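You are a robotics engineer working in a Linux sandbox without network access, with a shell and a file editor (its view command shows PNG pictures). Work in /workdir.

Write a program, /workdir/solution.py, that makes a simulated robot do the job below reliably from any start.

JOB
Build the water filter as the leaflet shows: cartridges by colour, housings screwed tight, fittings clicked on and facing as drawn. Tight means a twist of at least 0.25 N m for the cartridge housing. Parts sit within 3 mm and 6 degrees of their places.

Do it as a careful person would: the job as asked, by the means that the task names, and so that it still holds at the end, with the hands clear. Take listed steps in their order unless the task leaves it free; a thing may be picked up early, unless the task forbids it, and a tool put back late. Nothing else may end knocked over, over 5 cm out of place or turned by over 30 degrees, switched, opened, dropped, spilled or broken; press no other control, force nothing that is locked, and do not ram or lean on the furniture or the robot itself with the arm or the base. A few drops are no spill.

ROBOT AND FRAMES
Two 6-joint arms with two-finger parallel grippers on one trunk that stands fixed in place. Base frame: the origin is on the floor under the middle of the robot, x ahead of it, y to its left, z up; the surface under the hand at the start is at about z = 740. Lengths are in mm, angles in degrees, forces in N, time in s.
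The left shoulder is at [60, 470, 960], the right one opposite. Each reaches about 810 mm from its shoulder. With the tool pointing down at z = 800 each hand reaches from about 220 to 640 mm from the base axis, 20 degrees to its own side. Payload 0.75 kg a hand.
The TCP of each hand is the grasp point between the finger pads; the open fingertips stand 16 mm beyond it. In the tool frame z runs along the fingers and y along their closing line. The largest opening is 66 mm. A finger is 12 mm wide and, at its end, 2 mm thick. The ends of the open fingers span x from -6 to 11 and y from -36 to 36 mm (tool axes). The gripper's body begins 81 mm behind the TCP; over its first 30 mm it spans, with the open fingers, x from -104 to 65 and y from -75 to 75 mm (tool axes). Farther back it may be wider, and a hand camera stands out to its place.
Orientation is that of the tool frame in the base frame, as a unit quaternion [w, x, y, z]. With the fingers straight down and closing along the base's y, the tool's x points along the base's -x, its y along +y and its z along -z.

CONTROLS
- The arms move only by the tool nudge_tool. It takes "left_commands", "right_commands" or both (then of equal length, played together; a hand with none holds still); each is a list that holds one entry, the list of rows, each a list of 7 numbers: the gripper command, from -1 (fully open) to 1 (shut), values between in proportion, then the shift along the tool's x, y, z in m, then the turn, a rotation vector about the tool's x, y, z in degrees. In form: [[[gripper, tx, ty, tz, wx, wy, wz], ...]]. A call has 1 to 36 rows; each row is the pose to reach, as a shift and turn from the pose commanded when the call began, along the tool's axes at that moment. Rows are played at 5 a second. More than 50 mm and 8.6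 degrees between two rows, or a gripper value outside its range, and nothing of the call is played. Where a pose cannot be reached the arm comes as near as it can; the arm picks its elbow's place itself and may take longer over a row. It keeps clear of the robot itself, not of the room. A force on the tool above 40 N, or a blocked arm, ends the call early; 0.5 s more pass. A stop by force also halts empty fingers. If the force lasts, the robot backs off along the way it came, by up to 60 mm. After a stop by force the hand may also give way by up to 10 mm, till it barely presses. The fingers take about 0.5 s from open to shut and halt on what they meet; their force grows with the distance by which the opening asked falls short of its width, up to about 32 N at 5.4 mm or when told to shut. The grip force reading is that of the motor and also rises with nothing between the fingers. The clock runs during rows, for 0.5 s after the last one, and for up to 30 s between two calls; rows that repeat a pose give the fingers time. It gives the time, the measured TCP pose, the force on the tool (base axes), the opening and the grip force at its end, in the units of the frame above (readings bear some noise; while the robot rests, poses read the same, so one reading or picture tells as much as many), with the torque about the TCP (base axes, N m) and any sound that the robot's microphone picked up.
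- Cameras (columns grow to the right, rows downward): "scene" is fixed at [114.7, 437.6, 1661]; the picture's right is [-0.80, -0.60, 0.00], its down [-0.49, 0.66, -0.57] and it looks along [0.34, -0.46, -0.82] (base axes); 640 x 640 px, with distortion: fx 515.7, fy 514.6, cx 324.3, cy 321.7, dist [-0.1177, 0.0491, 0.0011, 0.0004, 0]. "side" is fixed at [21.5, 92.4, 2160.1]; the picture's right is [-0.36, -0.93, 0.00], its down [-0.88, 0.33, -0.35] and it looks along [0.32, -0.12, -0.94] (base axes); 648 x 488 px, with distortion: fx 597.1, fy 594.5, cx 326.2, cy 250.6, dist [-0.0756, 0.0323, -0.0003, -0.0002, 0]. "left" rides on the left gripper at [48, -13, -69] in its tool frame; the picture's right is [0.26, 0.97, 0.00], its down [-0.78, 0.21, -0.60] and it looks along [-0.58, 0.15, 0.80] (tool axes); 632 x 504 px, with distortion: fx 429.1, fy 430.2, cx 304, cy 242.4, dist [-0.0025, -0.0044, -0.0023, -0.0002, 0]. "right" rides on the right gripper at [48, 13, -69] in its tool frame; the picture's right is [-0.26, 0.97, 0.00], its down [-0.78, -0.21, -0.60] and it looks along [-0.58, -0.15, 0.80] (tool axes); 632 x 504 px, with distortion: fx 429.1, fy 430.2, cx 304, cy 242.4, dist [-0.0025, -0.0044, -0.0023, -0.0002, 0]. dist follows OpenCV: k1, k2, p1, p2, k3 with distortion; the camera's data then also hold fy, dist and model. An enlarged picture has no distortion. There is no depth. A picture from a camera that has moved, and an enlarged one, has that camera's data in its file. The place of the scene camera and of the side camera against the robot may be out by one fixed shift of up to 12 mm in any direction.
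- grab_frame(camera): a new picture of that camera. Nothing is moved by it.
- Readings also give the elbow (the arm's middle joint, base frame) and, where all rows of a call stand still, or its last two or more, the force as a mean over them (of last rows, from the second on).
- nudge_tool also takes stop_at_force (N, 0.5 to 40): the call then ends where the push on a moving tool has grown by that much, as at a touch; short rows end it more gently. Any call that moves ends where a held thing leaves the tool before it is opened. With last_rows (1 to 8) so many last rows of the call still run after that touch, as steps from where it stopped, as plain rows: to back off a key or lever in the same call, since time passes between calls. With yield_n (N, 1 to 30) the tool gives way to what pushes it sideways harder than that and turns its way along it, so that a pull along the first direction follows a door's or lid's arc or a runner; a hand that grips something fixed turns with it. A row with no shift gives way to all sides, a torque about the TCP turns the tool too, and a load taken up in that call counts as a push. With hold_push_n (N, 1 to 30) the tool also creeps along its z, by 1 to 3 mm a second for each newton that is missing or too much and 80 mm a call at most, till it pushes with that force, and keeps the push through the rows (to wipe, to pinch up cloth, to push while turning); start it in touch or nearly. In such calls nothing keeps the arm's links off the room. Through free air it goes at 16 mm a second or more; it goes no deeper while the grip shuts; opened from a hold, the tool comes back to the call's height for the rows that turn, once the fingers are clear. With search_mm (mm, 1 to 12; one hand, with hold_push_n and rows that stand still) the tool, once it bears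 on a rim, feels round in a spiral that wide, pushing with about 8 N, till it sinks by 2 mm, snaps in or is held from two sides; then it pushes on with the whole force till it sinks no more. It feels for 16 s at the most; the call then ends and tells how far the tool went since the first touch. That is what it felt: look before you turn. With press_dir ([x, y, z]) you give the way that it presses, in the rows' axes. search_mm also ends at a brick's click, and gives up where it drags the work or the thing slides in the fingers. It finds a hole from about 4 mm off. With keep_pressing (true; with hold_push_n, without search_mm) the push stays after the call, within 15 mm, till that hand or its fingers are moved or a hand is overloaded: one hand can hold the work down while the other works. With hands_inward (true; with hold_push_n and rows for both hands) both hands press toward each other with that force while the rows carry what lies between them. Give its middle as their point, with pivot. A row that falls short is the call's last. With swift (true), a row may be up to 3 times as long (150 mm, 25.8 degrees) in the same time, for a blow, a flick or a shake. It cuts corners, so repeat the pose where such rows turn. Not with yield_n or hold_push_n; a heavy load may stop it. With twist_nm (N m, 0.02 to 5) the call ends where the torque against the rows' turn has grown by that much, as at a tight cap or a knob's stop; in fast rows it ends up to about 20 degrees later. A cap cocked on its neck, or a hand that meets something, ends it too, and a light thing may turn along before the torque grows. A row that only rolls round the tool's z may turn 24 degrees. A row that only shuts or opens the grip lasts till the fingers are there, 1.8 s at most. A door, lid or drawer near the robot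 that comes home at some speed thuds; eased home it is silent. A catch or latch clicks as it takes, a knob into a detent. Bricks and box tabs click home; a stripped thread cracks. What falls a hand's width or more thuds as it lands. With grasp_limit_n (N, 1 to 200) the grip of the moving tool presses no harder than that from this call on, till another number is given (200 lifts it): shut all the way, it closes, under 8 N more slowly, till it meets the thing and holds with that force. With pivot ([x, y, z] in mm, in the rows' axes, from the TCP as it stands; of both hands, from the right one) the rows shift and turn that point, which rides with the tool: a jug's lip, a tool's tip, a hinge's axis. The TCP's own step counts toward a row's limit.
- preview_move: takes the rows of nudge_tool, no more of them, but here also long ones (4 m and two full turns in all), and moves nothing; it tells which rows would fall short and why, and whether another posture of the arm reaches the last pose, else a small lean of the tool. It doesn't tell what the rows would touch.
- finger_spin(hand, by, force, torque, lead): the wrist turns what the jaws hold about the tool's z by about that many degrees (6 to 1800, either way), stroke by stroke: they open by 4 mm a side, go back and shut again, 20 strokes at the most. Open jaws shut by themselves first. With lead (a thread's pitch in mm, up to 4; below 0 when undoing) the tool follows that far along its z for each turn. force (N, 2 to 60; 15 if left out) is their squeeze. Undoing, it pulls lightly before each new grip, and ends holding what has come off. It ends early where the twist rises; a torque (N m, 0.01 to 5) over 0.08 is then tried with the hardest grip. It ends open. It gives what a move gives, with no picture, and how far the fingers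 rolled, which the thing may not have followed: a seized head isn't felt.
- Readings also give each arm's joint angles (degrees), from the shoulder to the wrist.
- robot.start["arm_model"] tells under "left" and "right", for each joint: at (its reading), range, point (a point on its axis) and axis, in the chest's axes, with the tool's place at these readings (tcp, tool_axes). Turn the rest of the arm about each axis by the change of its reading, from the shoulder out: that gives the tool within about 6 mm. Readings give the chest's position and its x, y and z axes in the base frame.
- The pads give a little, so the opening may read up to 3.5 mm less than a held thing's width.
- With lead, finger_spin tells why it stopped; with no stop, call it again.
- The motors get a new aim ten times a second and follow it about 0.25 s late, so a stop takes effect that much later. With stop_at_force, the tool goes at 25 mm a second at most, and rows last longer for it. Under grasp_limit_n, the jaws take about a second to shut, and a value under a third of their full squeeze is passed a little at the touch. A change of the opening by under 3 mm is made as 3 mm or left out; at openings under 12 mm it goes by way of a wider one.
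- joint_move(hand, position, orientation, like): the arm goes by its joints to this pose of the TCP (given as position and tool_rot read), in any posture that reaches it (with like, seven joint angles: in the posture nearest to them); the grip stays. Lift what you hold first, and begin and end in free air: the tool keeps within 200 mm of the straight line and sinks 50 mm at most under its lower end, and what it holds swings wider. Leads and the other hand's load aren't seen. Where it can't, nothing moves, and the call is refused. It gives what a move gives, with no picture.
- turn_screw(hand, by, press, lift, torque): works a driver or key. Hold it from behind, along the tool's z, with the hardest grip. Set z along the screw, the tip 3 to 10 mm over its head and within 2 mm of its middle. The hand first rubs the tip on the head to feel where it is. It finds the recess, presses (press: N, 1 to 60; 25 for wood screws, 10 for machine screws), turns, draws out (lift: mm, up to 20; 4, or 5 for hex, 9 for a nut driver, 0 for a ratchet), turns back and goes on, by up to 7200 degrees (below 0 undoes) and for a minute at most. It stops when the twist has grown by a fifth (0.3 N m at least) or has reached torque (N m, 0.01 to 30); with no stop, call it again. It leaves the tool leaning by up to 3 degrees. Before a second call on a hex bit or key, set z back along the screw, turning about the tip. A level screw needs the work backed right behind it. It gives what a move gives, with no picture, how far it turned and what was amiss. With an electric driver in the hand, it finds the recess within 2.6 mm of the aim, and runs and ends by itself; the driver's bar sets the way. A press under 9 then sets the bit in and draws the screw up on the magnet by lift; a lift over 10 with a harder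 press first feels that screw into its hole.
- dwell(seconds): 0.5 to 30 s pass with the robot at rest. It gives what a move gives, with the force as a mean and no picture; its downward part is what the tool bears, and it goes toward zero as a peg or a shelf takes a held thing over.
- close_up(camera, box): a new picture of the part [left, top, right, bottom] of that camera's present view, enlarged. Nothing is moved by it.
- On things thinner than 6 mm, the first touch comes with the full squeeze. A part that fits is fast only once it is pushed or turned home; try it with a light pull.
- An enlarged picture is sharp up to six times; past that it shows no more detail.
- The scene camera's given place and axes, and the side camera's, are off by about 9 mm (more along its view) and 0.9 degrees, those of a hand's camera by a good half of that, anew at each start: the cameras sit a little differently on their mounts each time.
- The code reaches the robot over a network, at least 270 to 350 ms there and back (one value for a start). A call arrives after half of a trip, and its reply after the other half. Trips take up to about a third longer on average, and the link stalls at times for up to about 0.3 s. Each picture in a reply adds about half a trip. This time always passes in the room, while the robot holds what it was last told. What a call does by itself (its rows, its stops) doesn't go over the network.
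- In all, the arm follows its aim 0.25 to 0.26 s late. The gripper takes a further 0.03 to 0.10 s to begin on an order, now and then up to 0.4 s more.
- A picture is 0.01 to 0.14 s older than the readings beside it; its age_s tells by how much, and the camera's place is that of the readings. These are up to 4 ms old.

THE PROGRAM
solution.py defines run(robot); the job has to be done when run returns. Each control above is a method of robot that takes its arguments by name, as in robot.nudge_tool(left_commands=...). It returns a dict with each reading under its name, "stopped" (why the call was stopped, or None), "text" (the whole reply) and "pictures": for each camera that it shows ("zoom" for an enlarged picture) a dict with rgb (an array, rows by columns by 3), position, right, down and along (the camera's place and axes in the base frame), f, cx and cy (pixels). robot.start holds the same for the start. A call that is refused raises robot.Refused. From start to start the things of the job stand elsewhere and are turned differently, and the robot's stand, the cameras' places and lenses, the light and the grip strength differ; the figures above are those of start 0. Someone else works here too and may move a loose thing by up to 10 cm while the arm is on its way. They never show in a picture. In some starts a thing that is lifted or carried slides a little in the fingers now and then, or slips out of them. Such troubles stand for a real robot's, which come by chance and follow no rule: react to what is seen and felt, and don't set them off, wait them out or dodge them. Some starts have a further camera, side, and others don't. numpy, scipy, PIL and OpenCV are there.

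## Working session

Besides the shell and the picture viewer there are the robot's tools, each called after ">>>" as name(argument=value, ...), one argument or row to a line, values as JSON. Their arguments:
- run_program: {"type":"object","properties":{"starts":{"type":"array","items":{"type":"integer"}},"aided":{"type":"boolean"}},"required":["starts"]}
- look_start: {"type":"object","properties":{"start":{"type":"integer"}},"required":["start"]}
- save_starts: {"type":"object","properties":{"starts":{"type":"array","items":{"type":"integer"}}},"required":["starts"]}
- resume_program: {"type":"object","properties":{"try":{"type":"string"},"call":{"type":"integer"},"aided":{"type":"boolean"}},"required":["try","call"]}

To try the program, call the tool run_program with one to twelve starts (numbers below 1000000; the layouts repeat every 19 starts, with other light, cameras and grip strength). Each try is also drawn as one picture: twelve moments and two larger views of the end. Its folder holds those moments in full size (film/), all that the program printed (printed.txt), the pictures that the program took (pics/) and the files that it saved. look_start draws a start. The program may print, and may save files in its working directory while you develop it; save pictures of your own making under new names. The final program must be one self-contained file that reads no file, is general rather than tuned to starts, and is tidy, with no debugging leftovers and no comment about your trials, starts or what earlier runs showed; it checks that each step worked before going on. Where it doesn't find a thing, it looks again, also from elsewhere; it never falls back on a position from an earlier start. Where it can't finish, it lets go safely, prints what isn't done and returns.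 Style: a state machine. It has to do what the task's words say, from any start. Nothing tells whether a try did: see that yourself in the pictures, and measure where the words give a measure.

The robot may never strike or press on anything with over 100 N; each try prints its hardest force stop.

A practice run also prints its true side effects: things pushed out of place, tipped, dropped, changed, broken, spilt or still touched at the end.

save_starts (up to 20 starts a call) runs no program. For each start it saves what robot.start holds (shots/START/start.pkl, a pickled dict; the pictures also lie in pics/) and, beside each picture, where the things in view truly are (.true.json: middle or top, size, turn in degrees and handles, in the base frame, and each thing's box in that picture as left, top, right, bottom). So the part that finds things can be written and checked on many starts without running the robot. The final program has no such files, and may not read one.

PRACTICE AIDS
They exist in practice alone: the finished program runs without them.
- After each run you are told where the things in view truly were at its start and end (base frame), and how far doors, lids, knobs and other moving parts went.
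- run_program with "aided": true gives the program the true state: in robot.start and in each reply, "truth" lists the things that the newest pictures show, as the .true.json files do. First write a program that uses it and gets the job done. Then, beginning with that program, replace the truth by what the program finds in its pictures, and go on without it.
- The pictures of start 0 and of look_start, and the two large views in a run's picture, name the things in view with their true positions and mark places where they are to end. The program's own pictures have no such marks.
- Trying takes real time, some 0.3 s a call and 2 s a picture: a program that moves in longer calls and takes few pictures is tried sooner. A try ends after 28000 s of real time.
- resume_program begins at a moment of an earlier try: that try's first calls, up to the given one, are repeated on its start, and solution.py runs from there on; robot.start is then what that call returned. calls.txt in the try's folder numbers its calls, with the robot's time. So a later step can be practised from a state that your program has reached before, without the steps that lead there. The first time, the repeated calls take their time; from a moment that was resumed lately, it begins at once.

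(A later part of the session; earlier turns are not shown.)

```bash
cd /workdir && cat src/f_arm.py src/g_calibration.py src/h_world.py
```

```text
# ---------------------------------------------------------------- the arms

ERROR_SPREAD = np.array([2.0] * 6 + [4.0] * 3 + [0.5] * 3 + [4.0] * 3 + [0.3] * 3)
JOINT_STIFFNESS = np.array([43, 265, 227, 78, 37, 10.4])
RUN_UP = np.array([0.2, 0.6, 0.7, 0.4, 0.5, 0.4])


class Mishap(Exception):
    """Something did not go as planned."""


def slack(hand, q):
    """Middle and half width of the band in which each joint rests beside its aim."""
    T, elbow, wrist, axes = chain(hand, q)
    reach = (np.array([elbow, wrist, T[:3, 3]]) - SHOULDER[hand])[:, :2] @ unit((wrist - SHOULDER[hand])[:2])
    shoulder = max(reach @ [1.1e-3, 1.55e-3, 1.0e-3], 0.4)
    forearm = (reach - reach[0]) @ [0, 1.55e-3, 1.0e-3]
    roll, pitch = axes[3:5] @ np.cross(Z, T[:3, 2])
    middle = np.array([0, 0.15 + 0.93 * shoulder, 0.36 * forearm, 0.44 * roll, 0.06 + 0.24 * pitch, 0])
    return middle, np.array([0.15, 0.3 + 0.61 * shoulder, 0.45, 0.12, 0.2, 0.13])


def stride(hand, a, b, pace):
    """How many rows a move of the joints takes, at so many mm to the row."""
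    T = forward(hand, np.linspace(a, b, 9))
    steps = difference(T[:-1], T[1:]) * 8
    return max(norm(steps[:, :3]).max() / pace, norm(steps[:, 3:]).max() / 7.5, abs(b - a).max() / 9)


class Arm:
    """One arm: its readings, the errors of these readings, and moves that allow for its friction."""

    def __init__(self, rig, hand):
        self.rig, self.hand = rig, hand
        self.errors = np.zeros(18)
        self.grip = -1.0
        self.read(rig.robot.start)
        self.aim, self.doubt = self.q, 1.0
        self.mount = inverse(forward(hand, self.q)) @ View(rig.robot.start["pictures"][hand]).given

    def read(self, reply):
        """Takes the joint angles, sharpened by the finer reading of the pose."""
        w, x, y, z = reply[self.hand + "_tool_rot"]
        T = pose(reply[self.hand + "_position"], Rotation.from_quat([x, y, z, w]).as_matrix())
        q = np.delete(np.array(reply[self.hand + "_joint angles"], float), 2)
        weight = np.array([20, 20, 20, 12, 12, 12.0])
        J = jacobian(self.hand, q) * weight[:, None]
        miss = difference(forward(self.hand, q), T) * weight
        self.q = q + np.linalg.solve(J.T @ J + 900 * np.eye(6), J.T @ miss)
        self.width = reply[self.hand + "_grip_width"]
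        self.force = np.array(reply[self.hand + "_contact_force"])
        self.torque = np.array(reply[self.hand + "_ft_torque"])

    def stand(self, errors):
        return moved(np.eye(4), errors[12:], SHOULDER[self.hand])

    def tool_at(self, q, errors=None):
        errors = self.errors if errors is None else errors
        return self.stand(errors) @ forward(self.hand, q + errors[:6])

    def lens(self, errors=None):
        """The pose of the hand's camera in the tool frame."""
        return moved(self.mount, (self.errors if errors is None else errors)[6:12], self.mount[:3, 3])

    def camera_at(self, q):
        return self.tool_at(q) @ self.lens()

    def joints(self, T):
        """The joint readings at which the tool truly has these poses."""
        return joints_for(self.hand, inverse(self.stand(self.errors)) @ T) - self.errors[:6]

    @property
    def tool(self):
        return self.tool_at(self.q)

    @property
    def shape(self):
        return hand_shape(self.hand, round(self.width))

    @property
    def screens(self):
        """The hand and the links, as things that may hide others."""
        joints = [SHOULDER[self.hand], *chain(self.hand, self.q)[1:3]]
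        links = [Cylinder(pose(a, align(Z, unit(b - a))), 40, -20, norm(b - a) + 20) for a, b in zip(joints, joints[1:])]
        return [(self.shape, self.tool), (Shape(solids=links).finish(), np.eye(4))]

    def look(self):
        """A picture from the hand's camera."""
        view = View(self.rig.call("grab_frame", camera=self.hand)["pictures"][self.hand])
        view.arm, view.q, view.pose = self, self.q, self.camera_at(self.q)
        view.screens = [(fingers_shape(round(self.width)), self.tool)]
        return view

    def send(self, aims, **options):
        """Plays joint aims as rows; a stop on the way is a mishap."""
        for first in range(0, len(aims), 36):
            part = np.array(aims[first:first + 36])
            steps = inverse(forward(self.hand, self.aim)) @ forward(self.hand, part)
            rows = np.c_[np.full(len(part), self.grip), steps[:, :3, 3] / 1000, rot_vector(steps)]
            reply = self.rig.call("nudge_tool", **{self.hand + "_commands": [rows.tolist()]}, **options)
            self.aim = part[-1]
            if reply["stopped"] or "out of reach" in reply["text"]:
                self.aim, self.doubt = self.q - slack(self.hand, self.q)[0], 8.0
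                raise Mishap(reply["stopped"] or "the arm fell short")

    def follow(self, path, pace=35.0, push=None, free=True, **options):
        """Goes through joint readings, each aim set past the friction; push is a force on top of that."""
        if not (joint_margin(np.array(path)) > -4).all():
            raise Mishap("a pose is out of reach")
        middle, half = slack(self.hand, self.q)
        side = np.clip((self.aim + middle - self.q) / half, -1, 1)
        aims, last = [self.aim], self.q

        def head_for(q):
            middle, half = slack(self.hand, q)
            aim = q - middle + half * side
            if push is not None:
                aim += push @ jacobian(self.hand, q)[:3] / 1000 / np.radians(np.radians(JOINT_STIFFNESS))
            count = max(stride(self.hand, aims[-1], aim, 42 if push is None else 14), stride(self.hand, last, q, pace))
            aims.extend(np.linspace(aims[-1], aim, int(count) + 2)[1:])

        for index, q in enumerate(path):
            moving = abs(q - last) > 0.05
            side = np.where(moving, np.sign(q - last), side)
            if index == 0:
                head_for(last)
            head_for(q)
            last = q
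        self.doubt += 0.08 + min(abs(last - self.q).max() / 40, 1)
        self.send(aims[1:] + aims[-1:], **options)
        if free and push is None:
            middle, half = slack(self.hand, self.q)
            found = (self.aim + middle - self.q) / half
            self.doubt /= 1 + self.doubt
            self.aim = self.aim + self.doubt * half * (np.where(moving, side, np.clip(found, -1, 1)) - found)

    def line(self, T, step=8.0):
        """Joint readings along the straight way to a tool pose."""
        start = self.tool
        way = difference(start, T)
        count = int(max(norm(way[:3]) / step, norm(way[3:]) / 5)) + 1
        return self.joints(np.array([moved(start, way * k / count, start[:3, 3]) for k in range(1, count + 1)]))

    def glide(self, T, step=8.0, **options):
        self.follow(self.line(T, step), **options)

    def settle(self, T, point=TIP, within=(0.9, 1.5), way=-Z, tries=4):
        """Brings a point of the tool within (level, height) of a pose. Each try takes the same run-up,
        so that every joint ends on a known side of its friction."""
        goal = self.joints(T)
        run_up = self.joints(shifted(T, -5 * way)) - goal
        run_up = np.where(run_up < 0, -1, 1) * np.maximum(abs(run_up), RUN_UP)
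        for _ in range(tries):
            miss = difference(self.tool, T, point)
            if norm(miss[:2]) < within[0] and abs(miss[2]) < within[1] and norm(miss[3:]) < 0.9:
                return
            self.follow([*self.line(self.tool_at(goal + run_up)), goal])
        if norm(difference(self.tool, T, point)[:3]) > 6:
            raise Mishap("the hand is held up")

    def relax(self):
        """Takes the aim back to where friction alone holds the joints."""
        middle, half = slack(self.hand, self.q)
        aim = self.q - middle + np.clip(self.aim + middle - self.q, -half, half) / 2
        self.send(np.linspace(self.aim, aim, int(stride(self.hand, self.aim, aim, 42)) + 2)[1:])

    def seek(self):
        """Lets the robot feel round for a hole under the load. Only a stop tells where that leaves the aim,
        so a seek in vain is followed by a light touch."""
        down = -forward(self.hand, self.aim)[2, :3]
        with suppress(Mishap):
            self.send([self.aim] * 6, hold_push_n=6, search_mm=4, press_dir=down.tolist())
            self.send([joints_for(self.hand, shifted(forward(self.hand, self.aim), -Z * depth)) for depth in (3, 6, 9)],
                      stop_at_force=0.5)
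            self.aim, self.doubt = self.q, 8.0

    def jaws(self, width, limit=200.0, rows=3):
        self.grip = float(np.clip(1 - 2 * width / OPEN, -1, 1))
        self.send([self.aim] * rows, grasp_limit_n=limit)


class Rig:
    """The robot, with both arms kept up to date by every reply."""

    def __init__(self, robot):
        self.robot, self.clicked = robot, False
        self.arms = {hand: Arm(self, hand) for hand in HANDS}
        self.scene = View(robot.start["pictures"]["scene"])

    def call(self, control, **arguments):
        try:
            reply = getattr(self.robot, control)(**arguments)
        except self.robot.Refused as refusal:
            raise Mishap(f"a call was refused: {refusal}") from refusal
        self.clicked |= "snap" in reply["text"] or "click" in reply["text"]
        for arm in self.arms.values():
            if arm.hand + "_position" in reply:
                arm.read(reply)
        return reply

    def overlook(self, point, radius):
        """An enlarged picture from the scene camera of what lies round a point."""
        scene = self.scene
        half = scene.size * np.clip(radius * scene.scale(point) / scene.size.min(), 1 / 12, 0.45)
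        middle = np.clip(scene.pixels(point), half, scene.size - half)
        box = np.r_[middle - half, middle + half].round().astype(int).tolist()
        view = View(self.call("close_up", camera="scene", box=box)["pictures"]["zoom"])
        view.pose, view.far = scene.pose, True
        view.screens = [screen for arm in self.arms.values() for screen in arm.screens]
        return view


# ---------------------------------------------------------------- calibration

def viewpoints(arm, target, distances, tilts):
    """Joint readings at which the hand's camera sees a point just beyond the fingertips."""
    lens = arm.lens()
    sight = lens[:3, :3] @ unit([0, -0.25, 1])
    tilt, azimuth, roll, distance = (a.ravel() for a in np.meshgrid(
        tilts, np.arange(0, 360, 30), np.arange(0, 360, 30), distances))
    R = about(2, azimuth) @ about(1, 180 - tilt) @ about(2, roll) @ align(sight, Z)
    q = arm.joints(pose(target - R @ lens[:3, 3] - (R @ sight) * distance[:, None], R))
    return q[joint_margin(q) > 6]


def solve_errors(arms, sights, base):
    """Fits the errors of the arms and the base's place to sights: {view: (base as seen, weight)}."""
    groups = []
    for hand in HANDS:
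        views = [view for view in sights if view.arm is arms[hand]]
        if views:
            groups.append((arms[hand], views, np.array([view.q for view in views]),
                           *map(np.array, zip(*(sights[view] for view in views)))))

    def placed(x):
        return moved(base, np.r_[x[-3:-1], 0, 0, 0, x[-1]], base[:3, 3])

    def residuals(x):
        errors = dict(zip(HANDS, x[:36].reshape(2, 18)))
        rows = [x[:36] / np.tile(ERROR_SPREAD, 2), x[36:] / 30]
        for arm, _, q, seen, weight in groups:
            cameras = arm.tool_at(q, errors[arm.hand]) @ arm.lens(errors[arm.hand])
            rows.append((weight @ difference(cameras @ seen, placed(x), SHAPES["base"].centre)[..., None]).ravel())
        return np.concatenate(rows)

    start = np.r_[arms["left"].errors, arms["right"].errors, 0, 0, 0]
    result = least_squares(residuals, start, loss="soft_l1", f_scale=2.5, max_nfev=12)
    for hand, errors in zip(HANDS, result.x[:36].reshape(2, 18)):
        arms[hand].errors = errors
    views = [view for group in groups for view in group[1]]
    return placed(result.x), dict(zip(views, norm(result.fun[39:].reshape(-1, 6))))


def sight_base(view, base, reach):
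    """The base as one view shows it and the weight of that sight, or None."""
    shape = SHAPES["base"]
    view.pose = view.arm.camera_at(view.q)
    starts = [T for _, T in search([view], shape, base, reach, np.arange(-8, 9, 2))] if reach else [base]
    fit = best(fit_pose([view], shape, T, np.full(6, 0.02), reach=8) for T in starts)
    fit = fit_pose([view], shape, fit.pose, np.full(6, 0.001))
    if fit.quality < 0.62 or fit.seen < 0.25:
        return None
    spread = np.linalg.inv(fit.information + 1e-4 * np.eye(6)) + np.diag([0.25] * 3 + [0.08] * 3) ** 2
    return inverse(view.pose) @ fit.pose, np.linalg.cholesky(np.linalg.inv(spread)).T


def spot_base(views):
    """The rough pose of the base, from the first view that shows it clearly, or None."""
    shape, fits = SHAPES["base"], []
    for view in views:
        for score, T in Overhead([view]).candidates("base", 0, 3):
            if score > 0.2:
                fit = fit_pose([view], shape, search([view], shape, T, 15, range(-6, 7, 2))[0][1], np.full(6, 0.02), reach=8)
                if fit.seen > 0.6 and fit.quality > 0.6:
                    fits.append(fit)
        if any(fit.quality > 0.76 for fit in fits):
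            break
    return levelled(best(fits).pose, TABLE) if fits else None


def calibrate(arms, views, base):
    """Finds the errors of the arms from their views of the base; returns its pose and the good views."""
    shown = {view: len(Outline(view, SHAPES["base"], base)) for view in views}
    sights = {}
    for view in sorted(views, key=shown.get, reverse=True):
        known = sum(other.arm is view.arm for other in sights)
        sight = shown[view] > 100 and sight_base(view, base, 70 if known < 3 else 25)
        if sight:
            sights[view] = sight
            base, _ = solve_errors(arms, sights, base)
    for limit in (12, 7):
        sights = {view: sight for view in views if (sight := sight_base(view, base, 0))}
        if not sights:
            break
        base, misses = solve_errors(arms, sights, base)
        sights = {view: sight for view, sight in sights.items() if misses[view] < limit}
        base, _ = solve_errors(arms, sights, base)
    for view in views:
        view.pose = view.arm.camera_at(view.q)
        view.screens = [(view.screens[0][0], view.arm.tool_at(view.q))]
    return base, list(sights)


def calibrate_scene(rig, base, others):
    """Finds from the base where the scene camera truly is; tells whether that has worked."""
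    shape, stiffness = SHAPES["base"], np.array([0.004] * 3 + [1.2] * 3)
    view = rig.overlook(apply(base, shape.centre), 230)
    view.far = False
    fit = best(fit_pose([view], shape, T, stiffness, reach=8, anchor=base)
               for _, T in search([view], shape, base, 70, (-2, 0, 2)))
    others = [(other, fit.pose @ inverse(base) @ T) for other, T in others]
    fit = fit_pose([view], shape, fit.pose, stiffness, others, anchor=base)
    if fit.quality > 0.45:
        rig.scene.pose = base @ inverse(fit.pose) @ view.pose
    return fit.quality > 0.45


# ---------------------------------------------------------------- what is where

KIT = ["base", "leaflet", "rack", "seal", "housing", "plug", "cap", "gauge", "strainer", "resin", "carbon",
       "sediment", "elbow", "faucet", "stand", "collar"]
FIXTURES = {"base", "leaflet", "rack", "stand"}
FLOORS = {"seal": (0, 24), "faucet": (0, 7)}
STANDING = np.array([0.01, 0.01, 2, 8, 8, 0.01])
LYING = np.array([0.01, 0.01, 0.1, 0.03, 0.03, 0.01])


def judge(views, kind, T, others, reach=0.0, turns=(0,)):
    """Fits a resting thing in the views that show it best; its quality is the mean of their own fits."""
    shape = SHAPES[kind]
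    stiffness = STANDING if abs(T[2, 2]) > 0.99 and kind != "faucet" else LYING
    centre = apply(T, shape.centre)
    views = [view for view in views if view.inside(view.pixels(centre), -shape.size * view.scale(centre) / 2)]
    outlines = [Outline(view, shape, T, others) for view in views]
    worth = [len(o) ** 2 / o.whole * np.sqrt(o.view.scale(centre)) for o in outlines]
    views = [views[i] for i in np.argsort(worth)[::-1][:4] if worth[i] > 0.3 * max(worth)]
    if views and reach:
        T = search(views, shape, T, reach, turns, others, 1)[0][1]
    fit = fit_pose(views, shape, T, stiffness, others, reach=6, rounds=5)
    if fit.quality > 0.15:
        fit = fit_pose(views, shape, fit.pose, stiffness, others, anchor=T, rounds=4)
        fits = [fit_pose([view], shape, fit.pose, np.full(6, 0.3), others, reach=3, rounds=3) for view in views]
        fit.seen = sum(own.seen for own in fits)
        fit.quality = sum(own.quality * own.seen for own in fits) / (fit.seen + 0.1)
    return fit


def rocked(views, kind, fit, others):
    """A poor fit of a lying thing tried again with the thing tipped a little: it may rest on something."""
    if fit.pose[2, 2] > 0.9 or not 0.35 < fit.quality < 0.75:
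        return fit
    shape = SHAPES[kind]
    tipped = [moved(fit.pose, np.r_[0, 0, 0, axis * 9], apply(fit.pose, shape.centre)) for axis in round_z(*range(0, 360, 60))]
    other = best(judge(views, kind, shifted(T, Z * (TABLE - apply(T, shape.cloud)[:, 2].min())), others, 5) for T in tipped)
    return other if other.quality > fit.quality + 0.03 else fit


class Thing:
    """A thing of the kit; it has no pose while it is lost or held, and a seat once it is mounted."""

    def __init__(self, kind):
        self.kind, self.shape = kind, SHAPES[kind]
        self.pose = self.seat = None
        self.travel = 0.0

    @property
    def centre(self):
        return apply(self.pose, self.shape.centre)


class World:
    """The things on the table, as far as they are known."""

    def __init__(self):
        self.things = [Thing(kind) for kind in KIT for _ in range(COUNTS.get(kind, 1))]
        self.base = self.things[0]
        self.inland = None

    @property
    def surveyed(self):
        return self.inland is not None

    def of(self, kind):
        return [thing for thing in self.things if thing.kind == kind]

    def known(self, *but):
        return [thing for thing in self.things if thing.pose is not None and thing not in but]

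    def loose(self, *but):
        return [thing for thing in self.known(*but) if not thing.seat and thing.kind not in FIXTURES]

    def missing(self):
        return {thing for thing in self.things if thing.pose is None}

    def others(self, *but):
        return [(thing.shape, thing.pose) for thing in self.known(*but)]

    def move_base(self, T):
        self.base.pose = levelled(T, TABLE)
        for thing in self.known():
            if thing.seat:
                thing.pose = thing.seat.pose(self.base.pose)

    def overlaps(self, shape, T):
        points = apply(T, shape.marks[::3, :3])
        return any((other.distance(apply(inverse(P), points)) < -1).mean() > 0.12 for other, P in self.others()
                   if norm(apply(P, other.centre) - apply(T, shape.centre)) < other.size + shape.size)

    def covers(self, thing):
        """The loose things that lie on a thing."""
        points = apply(thing.pose, thing.shape.cloud)
        return [other for other in self.loose(thing) if other.centre[2] > thing.centre[2] - 6
                and other.shape.hides(apply(inverse(other.pose), points),
                                      apply(inverse(other.pose), thing.centre + Z * 1e5), 0).any()]

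    def locate_base(self, views):
        """Follows the base if it has been pushed."""
        fit = judge(views, "base", self.base.pose, self.others(self.base), 12, range(-4, 5, 2))
        if fit.seen > 0.3:
            base = fit.pose if fit.quality > 0.5 else spot_base(views)
            if base is not None and norm(difference(self.base.pose, base) * [1, 1, 0, 0, 0, 3]) > 1.5:
                self.move_base(base)

    def review(self, views):
        """Brings the loose things up to date; one that is not in its place is lost."""
        for thing in self.loose():
            fit = judge(views, thing.kind, thing.pose, self.others(thing))
            if fit.seen > 0.7:
                thing.pose = fit.pose if fit.quality > 0.45 else None

    def find(self, views, anywhere=False, least=0.48):
        """Looks over the table for things that have no pose; with anywhere, also on the base and the rack."""
        overhead = Overhead(views)
        if not self.surveyed:
            self.inland = overhead.table(self.base.pose[:3, 3])
        explained = set(self.of("rack") + self.of("faucet") + [self.base] * anywhere)
        for kind in KIT:
            wanted = [thing for thing in self.of(kind) if thing.pose is None]
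            if wanted:
                for thing in set(self.known()) - explained:
                    overhead.explain(thing.shape, thing.pose)
                    explained.add(thing)
                for fit in self.sightings(overhead, kind, len(wanted), anywhere):
                    if wanted and fit.quality > least and not self.overlaps(SHAPES[kind], fit.pose):
                        thing = wanted.pop()
                        thing.pose = rocked(views, kind, fit, self.others()).pose
                        if kind == "faucet" and thing.pose[2, 2] > 0.9:
                            thing.travel = STAND_PIN

    def sightings(self, overhead, kind, count, anywhere):
        """Fits of a kind of thing at its likeliest places, best first."""
        free = PLACES[..., 0] > self.base.pose[0, 3] + 100 if kind == "leaflet" else self.inland > 20
        floors = [(TABLE + height, free) for height in FLOORS.get(kind, (0,))]
        for host, height in ((self.base, DECK), (self.of("rack")[0], 16)):
            if anywhere and kind not in FIXTURES and host.pose is not None:
                level = np.dstack([PLACES, np.full(free.shape, TABLE + 8)])
                floors.append((TABLE + height, host.shape.distance(apply(inverse(host.pose), level)) < 0))
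        rests = [1, 2] if kind == "faucet" else range(len(RESTS[kind]))
        reach, turns, more = (18, range(-15, 16, 5), 9) if kind == "faucet" else (0, (), 5)
        guesses = [guess for rest in rests for floor, where in floors
                   for guess in overhead.candidates(kind, rest, more + count, where, floor)]
        guesses = [(score, T) for score, T in guesses if score > 0.15 and not self.overlaps(SHAPES[kind], T)]
        guesses.sort(key=lambda guess: -guess[0])
        stand = self.of("stand")[0].pose
        if kind == "faucet" and stand is not None:
            guesses[1:1] = [(0.5, stand @ ON_STAND @ pose(R=about(2, turn)) @ LEANING) for turn in range(0, 360, 20)]
        fits = [(score, judge(overhead.views, kind, T, self.others(), reach, turns))
                for score, T in guesses[:5 * more] if score > 0.4 * guesses[0][0]]
        fits.sort(key=lambda pair: -pair[1].quality - 0.3 * pair[0] - 0.08 * (pair[1].pose[2, 2] > 0.99))
        return [fit for _, fit in fits]


class Terrain:
    """Height maps of the things and the robot's deck, widened by four margins; beside the table may be walls."""

    def __init__(self, world, *but, more=()):
        height = np.full(np.multiply(PLACES.shape[:2], 2), 0 if world.surveyed else 130, np.float32)
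        for shape, T in [*world.others(*but), *more]:
            points = apply(T, shape.cloud)
            rows, columns = cells(np.array([points.min(0) - 2, points.max(0) + 4]), 2)
            patch = height[slice(*rows), slice(*columns)]
            if patch.size:
                places = (np.moveaxis(np.indices(patch.shape), 0, -1) + [rows[0], columns[0]]) * CELL / 2 + CORNER
                places = np.c_[places.reshape(-1, 2), np.full(patch.size, TABLE)]
                into = inverse(T)
                top = shape.crossing(apply(into, places), apply(into, places.mean(0) + Z * 1e5), 0) * 1e5
                np.maximum(patch, top.reshape(patch.shape), out=patch, casting="unsafe")
        along = world.inland[60:120].any(0) if world.surveyed else abs(PLACES[0, :, 1]) < 640
        beside = cv2.dilate(np.uint8(along)[None], np.ones((1, 19)))[0] == 0
        height[np.repeat(PLACES[:, 0, 0] < 188, 2)] = 110
        height[:, np.repeat(beside, 2)] = 900
        self.maps = TABLE + np.array([cv2.dilate(height, cv2.getStructuringElement(cv2.MORPH_ELLIPSE, (size, size)))
                                      for size in (3, 5, 11, 21)])
        self.room = cv2.distanceTransform(np.uint8(height == 0), cv2.DIST_L2, 5) * CELL / 2

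    def gap(self, points, margin):
        """How far points are above the map of a margin."""
        return points[..., 2] - self.maps[(margin, *cells(points, 2))]
```

```bash
cd /workdir && cat dev/h.py && cat dev/lg.sh dev/ev.sh dev/lk.py dev/core.py dev/p1.py && cat src/e_search.py | sed -n 1,175p
```

```text
# ---- dev harness
import pickle, os, time, json, sys, traceback
np.set_printoptions(precision=1,suppress=True,linewidth=220,legacy='1.25')
CFG=json.load(open('/workdir/dev/cfg.json')); CFG.update(CFG.get(os.getcwd().split('start')[-1],{}))
LOGF=open('log.txt','a'); DEV={'n':0,'t':0,'p':0,'last':None}
def log(*a): print(f"{DEV['n']:4d} {DEV['t']:5.0f}",*a,file=LOGF,flush=True)
def overlay(v,items,name,others=()):
    im=v.rgb.copy()
    for (sh,T),col in zip(items,((255,0,255),(0,255,255),(255,255,0))):
        for u in Outline(v,sh,T,others).pixels: cv2.circle(im,(int(u[0]*16),int(u[1]*16)),14,col,-1,cv2.LINE_AA,4)
    cv2.imwrite(f"p{DEV['n']:04d}{name}.jpg",im[...,::-1],[cv2.IMWRITE_JPEG_QUALITY,88])
class Counted:
    def __init__(s,robot): s.r=robot; s.start=robot.start; s.Refused=robot.Refused
    def __getattr__(s,k):
        def f(**a):
            r=getattr(s.r,k)(**a); DEV['n']+=1; DEV['t']=r.get('time',DEV['t'])
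            if 'truth' in r and r['truth']: DEV['truth']=r['truth']
            if 'left_position' in r:
                DEV['last']=r
                extra=[l[:200] for l in r['text'].split('\n') if (not l.startswith(('left','right','time','chest','truth','stop')) or 'reach' in l) and l.strip()]
                if k=='nudge_tool' and (extra or r['stopped']): log('   !!',r['stopped'] or '',*extra)
            return r
        return f
def snapshot(job):
    w=job.worker; W=job.world
    return dict(n=DEV['n'],t=DEV['t'],arms=[{k:v for k,v in a.__dict__.items() if k!='rig'} for a in w.arms],arm=w.arms.index(w.arm),
        scene=[dict(rgb=v.rgb[:16,:16],f=v.focal[0],fy=v.focal[1],cx=v.middle[0],cy=v.middle[1],dist=v.lens,position=v.eye,right=v.pose[:3,0],down=v.pose[:3,1],along=v.pose[:3,2],size=v.size,known=w.scene_known) for v in [w.rig.scene]][0],
        things=[(t.pose,t.travel,(t.seat.kind,t.seat.local,t.seat.thing is t) if t.seat else None) for t in W.things],inland=W.inland,base0=DEV.get('base0'),kinds=[s.kind for s in job.seats],last=getattr(job,'last_place',None))
def restore(robot,d):
    job=Job.__new__(Job); w=Worker.__new__(Worker); rig=Rig.__new__(Rig); rig.robot=robot; rig.clicked=False; rig.scene=View(d['scene']); rig.scene.size=d['scene']['size']; rig.arms={}
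    for a in d['arms']:
        arm=rig.arms[a['hand']]=Arm.__new__(Arm); arm.__dict__=dict({'doubt':3.0},**a,rig=rig)
    R=Rig; globals()['Rig']=lambda robot: rig
    job.__init__(robot); globals()['Rig']=R
    job.worker.scene_known=d['scene']['known']; job.worker.arm=job.worker.arms[d['arm']]; W=job.world; W.inland=d['inland']; DEV.update(n=d['n'],t=d['t'],base0=d['base0']); job.last_place=d['last']
    job.seats=leaflet(d['base0'])
    for t,(P,tr,k) in zip(W.things,d['things']):
        t.pose,t.travel=P,tr
        if k is not None: t.seat=min((s for s in job.seats if s.kind==k[0]),key=lambda s:norm(s.local[:3,3]-k[1][:3,3])); t.seat.thing=t if len(k)<3 or k[2] else None
    return job
def patch(cls,name):
    def deco(f):
        old=getattr(cls,name)
        def new(self,*a,**k): return f(old,self,*a,**k)
        new.__name__=name; setattr(cls,name,new)
    return deco
_best=best; _fit=fit_pose; _judge=judge; LAST={}
def fit_pose(*a,**k):
    f=_fit(*a,**k); LAST.setdefault('fits',[]).append(f); return f
def judge(*a,**k):
    f=_judge(*a,**k); LAST.setdefault('judged',[]).append(f); return f
def top(key):
    fs=LAST.pop(key,[]); return (_best(fs),len(fs)) if fs else (Fit(np.eye(4)),0)
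FR=[]; LOOKS=[]
@patch(Arm,'send')
def _(old,s,aims,**o):
    a0,q0=s.aim.copy(),s.q.copy(); ok=False
    try: old(s,aims,**o); ok=True
    finally: FR.append((s.hand,DEV['n'],DEV['t'],a0,np.array(aims),q0,s.q.copy(),ok,s.force,s.torque))
@patch(Arm,'look')
def _(old,s,*a):
    LAST.clear(); LAST['view']=v=old(s,*a); w=DEV.get('worker')
    if w and w.world.surveyed: LOOKS.append(dict(n=DEV['n'],hand=s.hand,pose=v.pose,tool=s.tool,width=s.width,jpg=cv2.imencode('.jpg',v.rgb[...,::-1],[cv2.IMWRITE_JPEG_QUALITY,97])[1],focal=v.focal,middle=v.middle,lens=v.lens,things=[(t.kind,t.pose) for t in w.world.things],load=(w.load.kind,w.load_pose) if w.load else None))
    return v
@patch(Rig,'overlook')
def _(old,r,*a):
    LAST.clear(); LAST['view']=v=old(r,*a); w=DEV.get('worker'); s=w.arm
    LOOKS.append(dict(n=DEV['n'],far=True,hand=s.hand,pose=v.pose,tool=s.tool,width=s.width,jpg=cv2.imencode('.jpg',v.rgb[...,::-1],[cv2.IMWRITE_JPEG_QUALITY,97])[1],focal=v.focal,middle=v.middle,lens=v.lens,things=[(t.kind,t.pose) for t in w.world.things],load=(w.load.kind,w.load_pose) if w.load else None))
    return v
_cs=calibrate_scene
def calibrate_scene(rig,base,oth):
    T=rig.scene.pose; ok=_cs(rig,base,oth); f=LAST['fits'][-1]; log(f'scene {ok} q{f.quality:.2f} s{f.seen:.2f}',difference(T,rig.scene.pose)); overlay(LAST['view'],[(SHAPES['base'],f.pose)],'scene'); return ok
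@patch(Worker,'observe')
def _(old,s,thing,T):
    try: return old(s,thing,T)
    finally:
        f,n=top('judged'); log(f'  observe {thing.kind} q{f.quality:.2f} s{f.seen:.2f} n{n}',difference(T,f.pose,thing.shape.centre)); overlay(LAST['view'],[(thing.shape,f.pose)],'obs_'+thing.kind)
@patch(Worker,'regard_load')
def _(old,s,view):
    P=s.load_pose; LAST.pop('fits',0)
    try: return old(s,view)
    finally:
        q=LAST['fits'][0].quality; f,n=top('fits'); log(f'  load {s.load.kind} q{q:.2f}'+(f'/{f.quality:.2f}' if n>1 else ''),f's{f.seen:.2f}',difference(P,s.load_pose),'w',s.arm.width); overlay(view,[(s.load.shape,s.load_pose)],'look_'+s.load.kind)
@patch(Worker,'regard_host')
def _(old,s,view,host):
    P=host.pose; LAST.pop('fits',0)
    try: return old(s,view,host)
    finally:
        f,n=top('fits'); log(f'  host {host.kind} q{f.quality:.2f} s{f.seen:.2f} n{n}',difference(P,f.pose))
        if s.load: overlay(view,[(s.load.shape,s.load_pose),(host.shape,f.pose)],'look_'+s.load.kind,s.world.others(host)+[(s.load.shape,s.load_pose)])
@patch(Worker,'line_up')
def _(old,s,host,local):
    T=old(s,host,local); log('  rel',difference(T,s.load_pose)); return T
@patch(Worker,'bring')
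def _(old,s,T,shift,*a):
    n=DEV['n']; old(s,T,shift,*a); log('  bring',shift,'miss',difference(shifted(T,shift),s.load_pose),'n',DEV['n']-n)
@patch(Worker,'lower')
def _(old,s,T,h,force=0.0):
    try: old(s,T,h,force)
    finally: log(f'  lower {h:.1f} F{force}',difference(T,s.load_pose),'F',s.arm.force,'w',s.arm.width)
@patch(Arm,'jaws')
def _(old,s,w,*a,**k):
    T=s.tool; old(s,w,*a,**k); log(f'  jaws {w} -> {s.width}',difference(T,s.tool,TIP)[:3])
@patch(Worker,'push_home')
def _(old,s,T,F):
    r=old(s,T,F)
    if CFG.get('probe'):
        a=s.arm; a.relax(); H=a.tool; c=s.load_pose[:3,3]
        for d in (8,-8,0):
            a.glide(moved(H,np.r_[0,0,0,0,0,d],c),free=False); log('   twist',d,difference(H,a.tool)[3:],a.torque*100); s.regard_load(a.look())
        a.glide(H,push=Z*5); log('   pull',difference(H,a.tool)[:3],a.force); a.glide(H,free=False)
    return r
@patch(Worker,'turn')
def _(old,s,tools,pace,tw):
    n=len(tw); r=old(s,tools,pace,tw); log('  turn',r,(np.array(tw[n:])*100).round().astype(int),'F',s.arm.force,'lean',angle(tools[0,:3,2],-Z).round(),tools[0,:3,3],s.arm.tool[:3,3]-tools[0,:3,3]); return r
@patch(Arm,'seek')
def _(old,s):
    T=s.tool; old(s); log('  SEEK',difference(T,s.tool)[:3])
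@patch(Worker,'poise_seal')
def _(old,s,local):
    n=DEV['n']; old(s,local); log('  poised',difference(s.world.base.pose@local,s.load_pose),DEV['n']-n,s.arm.force)
@patch(Worker,'inspect')
def _(old,s,views,thing,T,rel):
    f,ok=old(s,views,thing,T,rel); log(f'  check {thing.kind} {ok} q{f.quality:.2f} s{f.seen:.2f}',difference(T,f.pose)); overlay(views[-1],[(thing.shape,f.pose)],'chk_'+thing.kind,s.world.others(thing)); return f,ok
@patch(World,'locate_base')
def _(old,s,views):
    T=s.base.pose; LAST.pop('judged',0); old(s,views); f,n=top('judged'); log(f'  locate q{f.quality:.2f} s{f.seen:.2f}',difference(T,f.pose),'moved' if s.base.pose is not T else '')
@patch(Job,'pick')
def _(old,s):
    t=s.transfer; log(f"TRANSFER {s.thing.kind} {t.arm.hand} from",s.thing.centre.round(),f'tilt {angle(s.thing.pose[:3,2],Z):.0f} lean {angle((t.source@t.hold)[:3,2],-Z):.0f} w {t.width} ->','SEAT' if t.places is s.goal else 'STAND' if t.places.host else 'table',t.poses[0,:3,3].round(),f'tilt {angle(t.poses[0,:3,2],Z):.0f} lean {angle((t.poses[0]@t.hold)[:3,2],-Z):.0f} cost {t.cost:.1f}')
    return old(s)
def pack(v): return dict(pose=v.pose,screens=[(round(v.arm.width),v.screens[0][1])],hand=v.arm.hand,q=v.q,jpg=cv2.imencode('.jpg',v.rgb[...,::-1],[cv2.IMWRITE_JPEG_QUALITY,97])[1],focal=v.focal,middle=v.middle,lens=v.lens)
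@patch(World,'find')
def _(old,s,views,*a):
    pickle.dump(dict(views=[pack(v) for v in views],things=[(t.kind,t.pose) for t in s.things],inland=s.inland,args=a),open(f"find{DEV['n']:04d}.pkl",'wb'))
    miss=[t for t in s.things if t.pose is None]; old(s,views,*a)
    if len(miss)<10: log('  find',[(t.kind,None if t.pose is None else t.centre.round().tolist()) for t in miss])
@patch(Job,'survey')
def _(old,s):
    r=old(s); DEV['base0']=s.world.base.pose
    log('found',[(t.kind,None if t.pose is None else t.centre.round().tolist()) for t in s.world.things]); [log(a.hand,a.errors) for a in s.worker.arms]; return r
def audit(job):
    w,W=job.worker,job.world; ims=[]
    for kinds in (('faucet','cap'),('gauge','elbow')):
        ths=[t for t in W.things if t.kind in kinds and t.seat]
        if not ths: continue
        c=ths[0].centre; w.use(min(w.arms,key=lambda a:norm(SHOULDER[a.hand]-c))); views=w.look_round(c,4)
        B=_judge(views,'base',W.base.pose,W.others(W.base)).pose
        for t in ths:
            T=t.seat.pose(B); f=_best(_fit(views,t.shape,T@pose(R=about(2,a)),np.full(6,.05),W.others(t)) for a in range(-12,13,4)); log(f'AUDIT {t.kind} q{f.quality:.2f} s{f.seen:.2f}',difference(T,f.pose))
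        for v in views:
            im=v.rgb.copy()
            for t in ths:
                for u in Outline(v,t.shape,t.seat.pose(B),W.others(t)).pixels: cv2.circle(im,(int(u[0]*16),int(u[1]*16)),11,(255,0,255),-1,cv2.LINE_AA,4)
            ims.append(im[:340,130:500])
    if ims: cv2.imwrite('audit.jpg',np.vstack([np.hstack(ims[k:k+4]) for k in range(0,len(ims)-3,4)])[...,::-1]); w.travel(PARK)
def run(robot):
    robot=Counted(robot); log(os.getcwd())
    if CFG.get('resume'):
        job=restore(robot,pickle.load(open(CFG['resume'],'rb'))); job.survey=job.choose
    else: job=Job(robot)
    DEV['worker']=job.worker
    for name in [n for n in 'survey search choose pick carry set_down mount tighten check recover finish press release locate'.split() if hasattr(job,n)]:
        def wrapped(f=getattr(job,name),name=name):
            if name=='choose':
                if CFG.get('kinds'): job.seats=[s for s in job.seats if s.kind in CFG['kinds'] or s.thing]
                pickle.dump(snapshot(job),open(f"c{DEV['n']:04d}.pkl",'wb'))
                if sum(bool(s.thing) for s in job.seats)>=CFG.get('seats',99) or DEV.get('mis',0)>=CFG.get('mishaps',99): return None
            t0=time.process_time()
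            if name=='tighten': log('TIGHTEN')
            if name in ('search','recover','press'): log(name.upper())
            try: return f()
            except Mishap as m: log('MISHAP',name,m); DEV['mis']=DEV.get('mis',0)+1; raise
            finally:
                if time.process_time()-t0>5: log('  cpu',name,round(time.process_time()-t0))
        setattr(job,name,wrapped)
    if CFG.get('resume'): job.survey=job.choose
    try: job.run()
    except Exception: log(traceback.format_exc()); print(traceback.format_exc()[-300:])
    try:
        if CFG.get('audit',1): audit(job)
    except Exception: log(traceback.format_exc())
    pickle.dump(FR,open('fr.pkl','wb')); pickle.dump(LOOKS,open('looks.pkl','wb'))
    log('END seated',sum(bool(s.thing) for s in job.seats),'mishaps',DEV.get('mis',0)); print('seated',sum(bool(s.thing) for s in job.seats),'of',len(job.seats),'calls',DEV['n'])
#!/bin/bash
# lg.sh RUN FROM TO [grep -v pattern]
awk -v a=$2 -v b=$3 '$1>=a && $1<=b' /workdir/runs/$1*/log.txt | sed 's/  */ /g;s/\[ /[/g;s/ \]/]/g;s/-0\. /0 /g;s/-0\.\]/0]/g' | grep -v "${4:-cpu}" | cut -d' ' -f2,4- | cut -c1-210
#!/bin/bash
# ev.sh RUN FROM TO : events, with the last 'lower' of each run of them
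/workdir/dev/lg.sh $1 ${2:-0} ${3:-99999} "cpu\|jaws\|bring\|rel \|found\|^[0-9]* left\|^[0-9]* right\|workdir${4:+\\|$4}" | awk '/lower/{last=$0; next} {if(last){print last; last=""}; print}' | cut -c1-150
from core import *
def looks(run):
    out={}
    for L in pickle.load(open(glob.glob(f'/workdir/runs/{run}*/looks.pkl')[0],'rb')):
        T=L['pose']; v=View(dict(rgb=cv2.imdecode(L['jpg'],1)[...,::-1],f=L['focal'][0],fy=L['focal'][1],cx=L['middle'][0],cy=L['middle'][1],dist=L['lens'],position=T[:3,3],right=T[:3,0],down=T[:3,1],along=T[:3,2]))
        v.screens=[(hand_shape(L['hand'],round(L['width'])) if L.get('far') else fingers_shape(round(L['width'])),L['tool'])]; v.L=L; out[L['n']]=v
    return out
def ckpt(run,n):
    d=pickle.load(open(glob.glob(f'/workdir/runs/{run}*/c{n:04d}.pkl')[0],'rb')); arms={}
    for a in d['arms']:
        arm=arms[a['hand']]=Arm.__new__(Arm); arm.__dict__=dict(a)
    W=World(); W.inland=d['inland']; seats=leaflet(d['base0'])
    for t,(P,tr,k) in zip(W.things,d['things']):
        t.pose,t.travel=P,tr
        if k is not None: t.seat=min((s for s in seats if s.kind==k[0]),key=lambda s:norm(s.local[:3,3]-k[1][:3,3])); t.seat.thing=t
    return arms,W,seats
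def touching(run,c,n):
    arms,W,_=ckpt(run,c)
    for h,k,t,a0,aims,q0,q,ok,F,M in pickle.load(open(glob.glob(f'/workdir/runs/{run}*/fr.pkl')[0],'rb')):
        if k==n:
            T=arms[h].tool_at(q); P=np.vstack([s.surface(4.) for s in hand_shape(h,60).solids]); Q=apply(T,P); print('tcp',T[:3,3],'z',T[:3,2],'x',T[:3,0])
            print('table',(Q[:,2].min()-TABLE).round(1),P[Q[:,2].argmin()])
            for th in W.known():
                d=th.shape.distance(apply(inverse(th.pose),Q))
                if d.min()<25: print(th.kind,d.min().round(1),'tool pt',P[d.argmin()].round(),'world',Q[d.argmin()].round())
            return T,W
def finds(run,n=None):
    f=sorted(glob.glob(f'/workdir/runs/{run}*/find*.pkl'))[0] if n is None else glob.glob(f'/workdir/runs/{run}*/find{n:04d}.pkl')[0]
    d=pickle.load(open(f,'rb')); views=[]
    for L in d['views']:
        T=L['pose']; v=View(dict(rgb=cv2.imdecode(L['jpg'],1)[...,::-1],f=L['focal'][0],fy=L['focal'][1],cx=L['middle'][0],cy=L['middle'][1],dist=L['lens'],position=T[:3,3],right=T[:3,0],down=T[:3,1],along=T[:3,2]))
        v.screens=[(fingers_shape(w),P) for w,P in L['screens']]; views.append(v)
    W=World(); W.inland=d['inland']
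    for t,(k,P) in zip(W.things,d['things']): t.pose=P
    return views,W,d['args']
def unpack(L):
    T=L['pose']; v=View(dict(rgb=cv2.imdecode(L['jpg'],1)[...,::-1],f=L['focal'][0],fy=L['focal'][1],cx=L['middle'][0],cy=L['middle'][1],dist=L['lens'],position=T[:3,3],right=T[:3,0],down=T[:3,1],along=T[:3,2]))
    v.screens=[(fingers_shape(w),P) for w,P in L['screens']]; return v
import sys,glob,pickle,time,os
sys.path.insert(0,'/workdir/dev')
for _f in sorted(glob.glob('/workdir/src/*.py')): exec(compile(open(_f).read(),_f,'exec'))
from mont import mont
np.set_printoptions(precision=2,suppress=True,linewidth=200)
def draw(v,items,im=None,others=(),col=(255,0,255),r=1):
    im=v.rgb.copy() if im is None else im
    for sh,T in items:
        for u in Outline(v,sh,T,others).pixels: cv2.circle(im,(int(u[0]*16),int(u[1]*16)),int(16*r),col,-1,cv2.LINE_AA,4)
    return im
def readpose(r,h):
    w,x,y,z=r[h+'_tool_rot']; return pose(r[h+'_position'],Rotation.from_quat([x,y,z,w]).as_matrix())
def readq(r,h):
    q=np.delete(np.array(r[h+'_joint angles'],float),2); W=np.array([20,20,20,12,12,12.])
    J=jacobian(h,q)*W[:,None]; e=difference(forward(h,q),readpose(r,h))*W
    return q+np.linalg.solve(J.T@J+np.eye(6)*30**2,J.T@e)

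def run(robot):
    robot=Counted(robot)
    job=restore(robot,pickle.load(open('/workdir/runs/038_start37/c0215.pkl','rb'))); w=job.worker; W=job.world; DEV['worker']=w
    L,R=w.arms
    for a in w.arms: a.read(robot.start)
    R.aim=[f for f in pickle.load(open('/workdir/runs/038_start37/fr.pkl','rb')) if f[1]<=236][-1][4][-1]; R.grip=-1; R.doubt=5
    st=W.of('stand')[0].pose; W.of('faucet')[0].pose=shifted(st,Z*11)@pose(R=about(2,175-heading(st[:3,0]))); c=st[:3,3]+Z*70; out=[]
    R.jaws(66)
    q=viewpoints(R,c,[300,360],[45,60,72]); t=R.tool_at(q); cam=R.camera_at(q)
    ok=(t[:,2,3]>TABLE+130)&(abs(t[:,2,1])<.5)&(t[:,1,3]>-640)&(t[:,0,3]>150)&(t[:,0,3]<620)&(q[:,4]>15)&(abs(q[:,3])<120)&(q[:,2]<140)
    ok&=Terrain(W).gap(apply(t,R.shape.cloud[::5]),3).min(1)>25
    q,cam=q[ok],cam[ok]; d=unit(cam[:,:3,3]-c); ch=[d[:,2].argmin()]
    for _ in range(9): ch.append(np.min([norm(d-d[k]) for k in ch],0).__sub__(0.5*d[:,2]).argmax())
    ch=sorted(set(ch),key=lambda k:heading(-d[k]))
    for k in ch:
        w.travel(q[k]); v=R.look(c,80); out.append(pack(v))
    w.use(L)
    q=viewpoints(L,c,[400,470,540],[60,70]); t=L.tool_at(q); ok=(t[:,2,3]>TABLE+170)&(abs(t[:,2,1])<.4)&(t[:,2,0]>0); q=q[ok]; t=t[ok]
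    for i in (t[:,0,3].argmin(),t[:,0,3].argmax()):
        w.travel(q[i]); out.append(pack(L.look(c,80)))
    pickle.dump(out,open('out.pkl','wb'))


class Evidence:
    """Maps of a shrunk view of where it has edges of each direction."""

    def __init__(self, view, zoom):
        self.view, self.zoom = view, zoom
        image = cv2.resize(view.rgb.astype(np.float32), None, fx=self.zoom, fy=self.zoom, interpolation=cv2.INTER_AREA)
        image = cv2.GaussianBlur(image, (0, 0), 0.6)
        self.height, self.width = image.shape[:2]
        gx, gy = (cv2.Sobel(image, cv2.CV_32F, *order) / 4 for order in ((1, 0), (0, 1)))
        xx, xy, yy = dot(gx, gx), dot(gx, gy), dot(gy, gy)
        strength = np.minimum(np.sqrt(xx + yy) * 160 / (image.mean(2) + 40) / 30, 1)
        direction = np.arctan2(2 * xy, xx - yy)
        disc = cv2.getStructuringElement(cv2.MORPH_ELLIPSE, (5, 5))
        maps = [strength * np.maximum(np.cos(direction - k * np.pi / 6), 0) ** 3 for k in range(12)]
        self.edges = np.stack([cv2.dilate(np.uint8(m * 255), disc) for m in maps])

    def scores(self, shape, T, shifts, others=()):
        """How well the shape fits at pose T after each of the level shifts."""
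        outline = Outline(self.view, shape, T, others)
        if len(outline) < 12:
            return np.zeros(len(shifts))
        pick = np.unique(np.linspace(0, len(outline) - 1, 90).astype(int))
        pixels, normals = outline.pixels[pick], outline.normals[pick]
        rates = np.stack([self.view.pixels(outline.points[pick] + e) - pixels for e in (X, Y)])
        at = ((pixels + np.tensordot(shifts, rates, 1) + 0.5) * self.zoom).astype(int)
        column, row = np.clip(at[..., 0], 0, self.width - 1), np.clip(at[..., 1], 0, self.height - 1)
        direction = np.round(heading(normals) / 15).astype(int) % 12
        return self.edges[direction, row, column].mean(1) / 255 * np.sqrt(len(outline) / outline.whole)


evidence = lru_cache(24)(Evidence)


def grid(reach, spacing):
    steps = np.arange(-round(reach / spacing), round(reach / spacing) + 1) * spacing
    return np.stack(np.meshgrid(steps, steps), -1).reshape(-1, 2).astype(float)


def turned(T, degrees, point=(0, 0, 0)):
    """Pose T turned about the vertical through a point of its body."""
    return moved(T, np.r_[0, 0, 0, 0, 0, degrees], apply(T, point))


def search(views, shape, T, reach, turns=(0,), others=(), count=3):
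    """The likeliest poses of a shape, shifted level and turned from T, best first."""
    scales = [view.scale(apply(T, shape.centre)) for view in views]
    maps = [evidence(view, 0.7 ** max(0, round(np.log(1.1 / scale) / np.log(0.7)))) for view, scale in zip(views, scales)]
    shifts = grid(reach, 2.5)
    poses = [turned(T, degrees, shape.centre) for degrees in turns]
    scores = np.array([sum(m.scores(shape, P, shifts, others) for m in maps) for P in poses])
    found = []
    for _ in range(count):
        turn, shift = np.unravel_index(scores.argmax(), scores.shape)
        found.append((scores[turn, shift], shifted(poses[turn], np.r_[shifts[shift], 0])))
        scores[:, norm(shifts - shifts[shift]) < 8] = -1
    return found


CELL = 4.0
CORNER = np.array([160.0, -840.0])
PLACES = np.moveaxis(np.indices((190, 420)), 0, -1) * CELL + CORNER


def cells(points, split=1):
    """Indices into maps over the table, whose cells may be split."""
    return tuple(np.clip(((points[..., i] - CORNER[i]) * (split / CELL) + 0.5).astype(int), 0, PLACES.shape[i] * split - 1)
                 for i in (0, 1))


class Overhead:
    """Maps over the table of the colours that some views show at each height."""

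    def __init__(self, views):
        self.views, self.tints, self.masks, self.weights, self.shown, self.maps = views, [], [], [], {}, {}
        for view in views:
            small = cv2.resize(view.rgb, None, fx=0.5, fy=0.5, interpolation=cv2.INTER_AREA)
            self.tints.append(tint(small) - view.wood)
            self.masks.append(np.full(small.shape[:2], 255, np.uint8))
            for shape, T in view.screens:
                self.blank(view, self.masks[-1], shape, T)
            rays = np.dstack([PLACES, np.full(PLACES.shape[:2], TABLE + 20)]) - view.eye
            ahead = dot(unit(rays), view.pose[:3, 2]) > 0.2
            self.weights.append(np.float32(ahead * np.minimum(-rays[..., 2] / norm(rays) / 0.8, 1) ** 3 / 255))

    @staticmethod
    def blank(view, mask, shape, T):
        for solid in shape.solids:
            points = apply(T, solid.points)
            points = points[(points - view.eye) @ view.pose[:3, 2] > 5]
            if len(points):
                outline = cv2.convexHull(np.clip(view.pixels(points) / 2, -9999, 9999).astype(np.int32))
                cv2.fillConvexPoly(mask, outline, 0)
                cv2.polylines(mask, [outline], True, 0, 3)

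    def explain(self, shape, T):
        """Leaves out the pixels of a thing that is known."""
        self.maps.clear()
        for view, mask in zip(self.views, self.masks):
            self.blank(view, mask, shape, T)

    def level(self, colour, height):
        """The share of the views that show the colour at each place of a level."""
        if colour not in self.shown:
            self.shown[colour] = [(likeness(tints, colour) * 255).astype(np.uint8) for tints in self.tints]
        if (colour, height) not in self.maps:
            votes, count = 0.0, 0.25
            for view, shown, mask, weight in zip(self.views, self.shown[colour], self.masks, self.weights):
                (fx, fy), (cx, cy) = view.focal / 2, view.middle / 2 - 0.25
                axes = np.c_[Y * CELL, X * CELL, np.r_[CORNER, height] - view.eye]
                warp = np.array([[fx, 0, cx], [0, fy, cy], [0, 0, 1]]) @ view.pose[:3, :3].T @ axes
                shown, mask = (cv2.warpPerspective(image, warp, weight.shape[::-1], flags=cv2.WARP_INVERSE_MAP | 1)
                               for image in (shown & mask, mask))
                votes, count = votes + shown * weight, count + mask * weight
            self.maps[colour, height] = votes / count
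        return self.maps[colour, height]

    def table(self, on_it):
        """How far each place lies within the table top that bears a given point."""
        wood = np.uint8(self.level(COLOURS.index("wood"), TABLE) > 0.72)
        wood = cv2.morphologyEx(wood, cv2.MORPH_OPEN, np.ones((5, 5)))
        _, labels = cv2.connectedComponents(wood)
        near = labels[(norm(PLACES - on_it[:2]) < 420) & (labels > 0)]
        top = np.isin(labels, near).astype(np.uint8)
        cv2.fillConvexPoly(top, cv2.convexHull(cv2.findNonZero(top)), 1)
        return cv2.distanceTransform(np.pad(top, 1), cv2.DIST_L2, 5)[1:-1, 1:-1] * CELL

    def candidates(self, kind, rest, count, free=True, floor=TABLE):
        """The likeliest poses of a thing that rests in a given way, as (score, pose)."""
        points, colours, weights = probes(kind, rest)
        plain = kind in ROUND and abs(RESTS[kind][rest][2, 2]) > 0.99
        yaws = np.arange(0, 360, 360 if plain else np.clip(350 // SHAPES[kind].size, 3, 15))
        size, pad = PLACES.shape[:2], int(norm(points[:, :2]).max() / CELL) + 2
        keys = list(zip(colours, (np.round((points[:, 2] + floor - TABLE) / 8) * 8 + TABLE)))
        levels = {key: np.pad(self.level(*key), pad) for key in set(keys)}
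        scores = np.zeros((len(yaws), *size), np.float32)
        for score, yaw in zip(scores, yaws):
            offsets = np.round(points @ about(2, yaw).T / CELL).astype(int) + pad
            for (i, j, _), key, weight in zip(offsets, keys, weights):
                score += levels[key][i:i + size[0], j:j + size[1]] * weight
        scores *= free
        found, reach = [], int(min(0.6 * SHAPES[kind].size, 40) / CELL) + 1
        for _ in range(count):
            turn, i, j = np.unravel_index(scores.argmax(), scores.shape)
            found.append((scores[turn, i, j],
                          pose(np.r_[PLACES[i, j], floor], about(2, yaws[turn])) @ RESTS[kind][rest]))
            scores[abs(wrap(yaws - yaws[turn])) < 70, max(i - reach, 0):i + reach, max(j - reach, 0):j + reach] = 0
        return found


@lru_cache(None)
def probes(kind, rest):
    """Points on a resting thing that should show their colour, and beside it that should not."""
    shape, T = SHAPES[kind], RESTS[kind][rest]
    chance = np.random.default_rng(0)
    marks = shape.marks[shape.marks[:, 3] > COLOURS.index("wood")]
    marks = marks[~shape.hides(marks[:, :3], apply(inverse(T), Z * 1e4), -3.5)]
    shares = {colour: np.sqrt((marks[:, 3] == colour).sum()) for colour in set(marks[:, 3])}
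    rows = []
    for colour, share in shares.items():
        share /= sum(shares.values())
        points = apply(T, chance.permutation(marks[marks[:, 3] == colour, :3])[:int(3 + 30 * share)])
        rows += [(*point, colour, share / len(points)) for point in points]
    rows = np.array(rows)
    beside = np.repeat(rows, 24, 0)
    beside[:, :3] += about(2, chance.uniform(0, 360, len(beside)))[..., 0] * chance.uniform(8, 30, (len(beside), 1))
    column = np.stack([np.c_[beside[:, :2], np.full(len(beside), z)] for z in np.linspace(0, rows[:, 2].max(), 12)])
    gap = shape.distance(apply(inverse(T), column)).min(0)
    beside = chance.permutation(beside[(gap > 5) & (gap < 14)])[:24]
    beside[:, 4] = -0.8 / max(len(beside), 1)
    rows = np.vstack([rows, beside])
    return rows[:, :3], rows[:, 3].astype(int), rows[:, 4].astype(np.float32)
```

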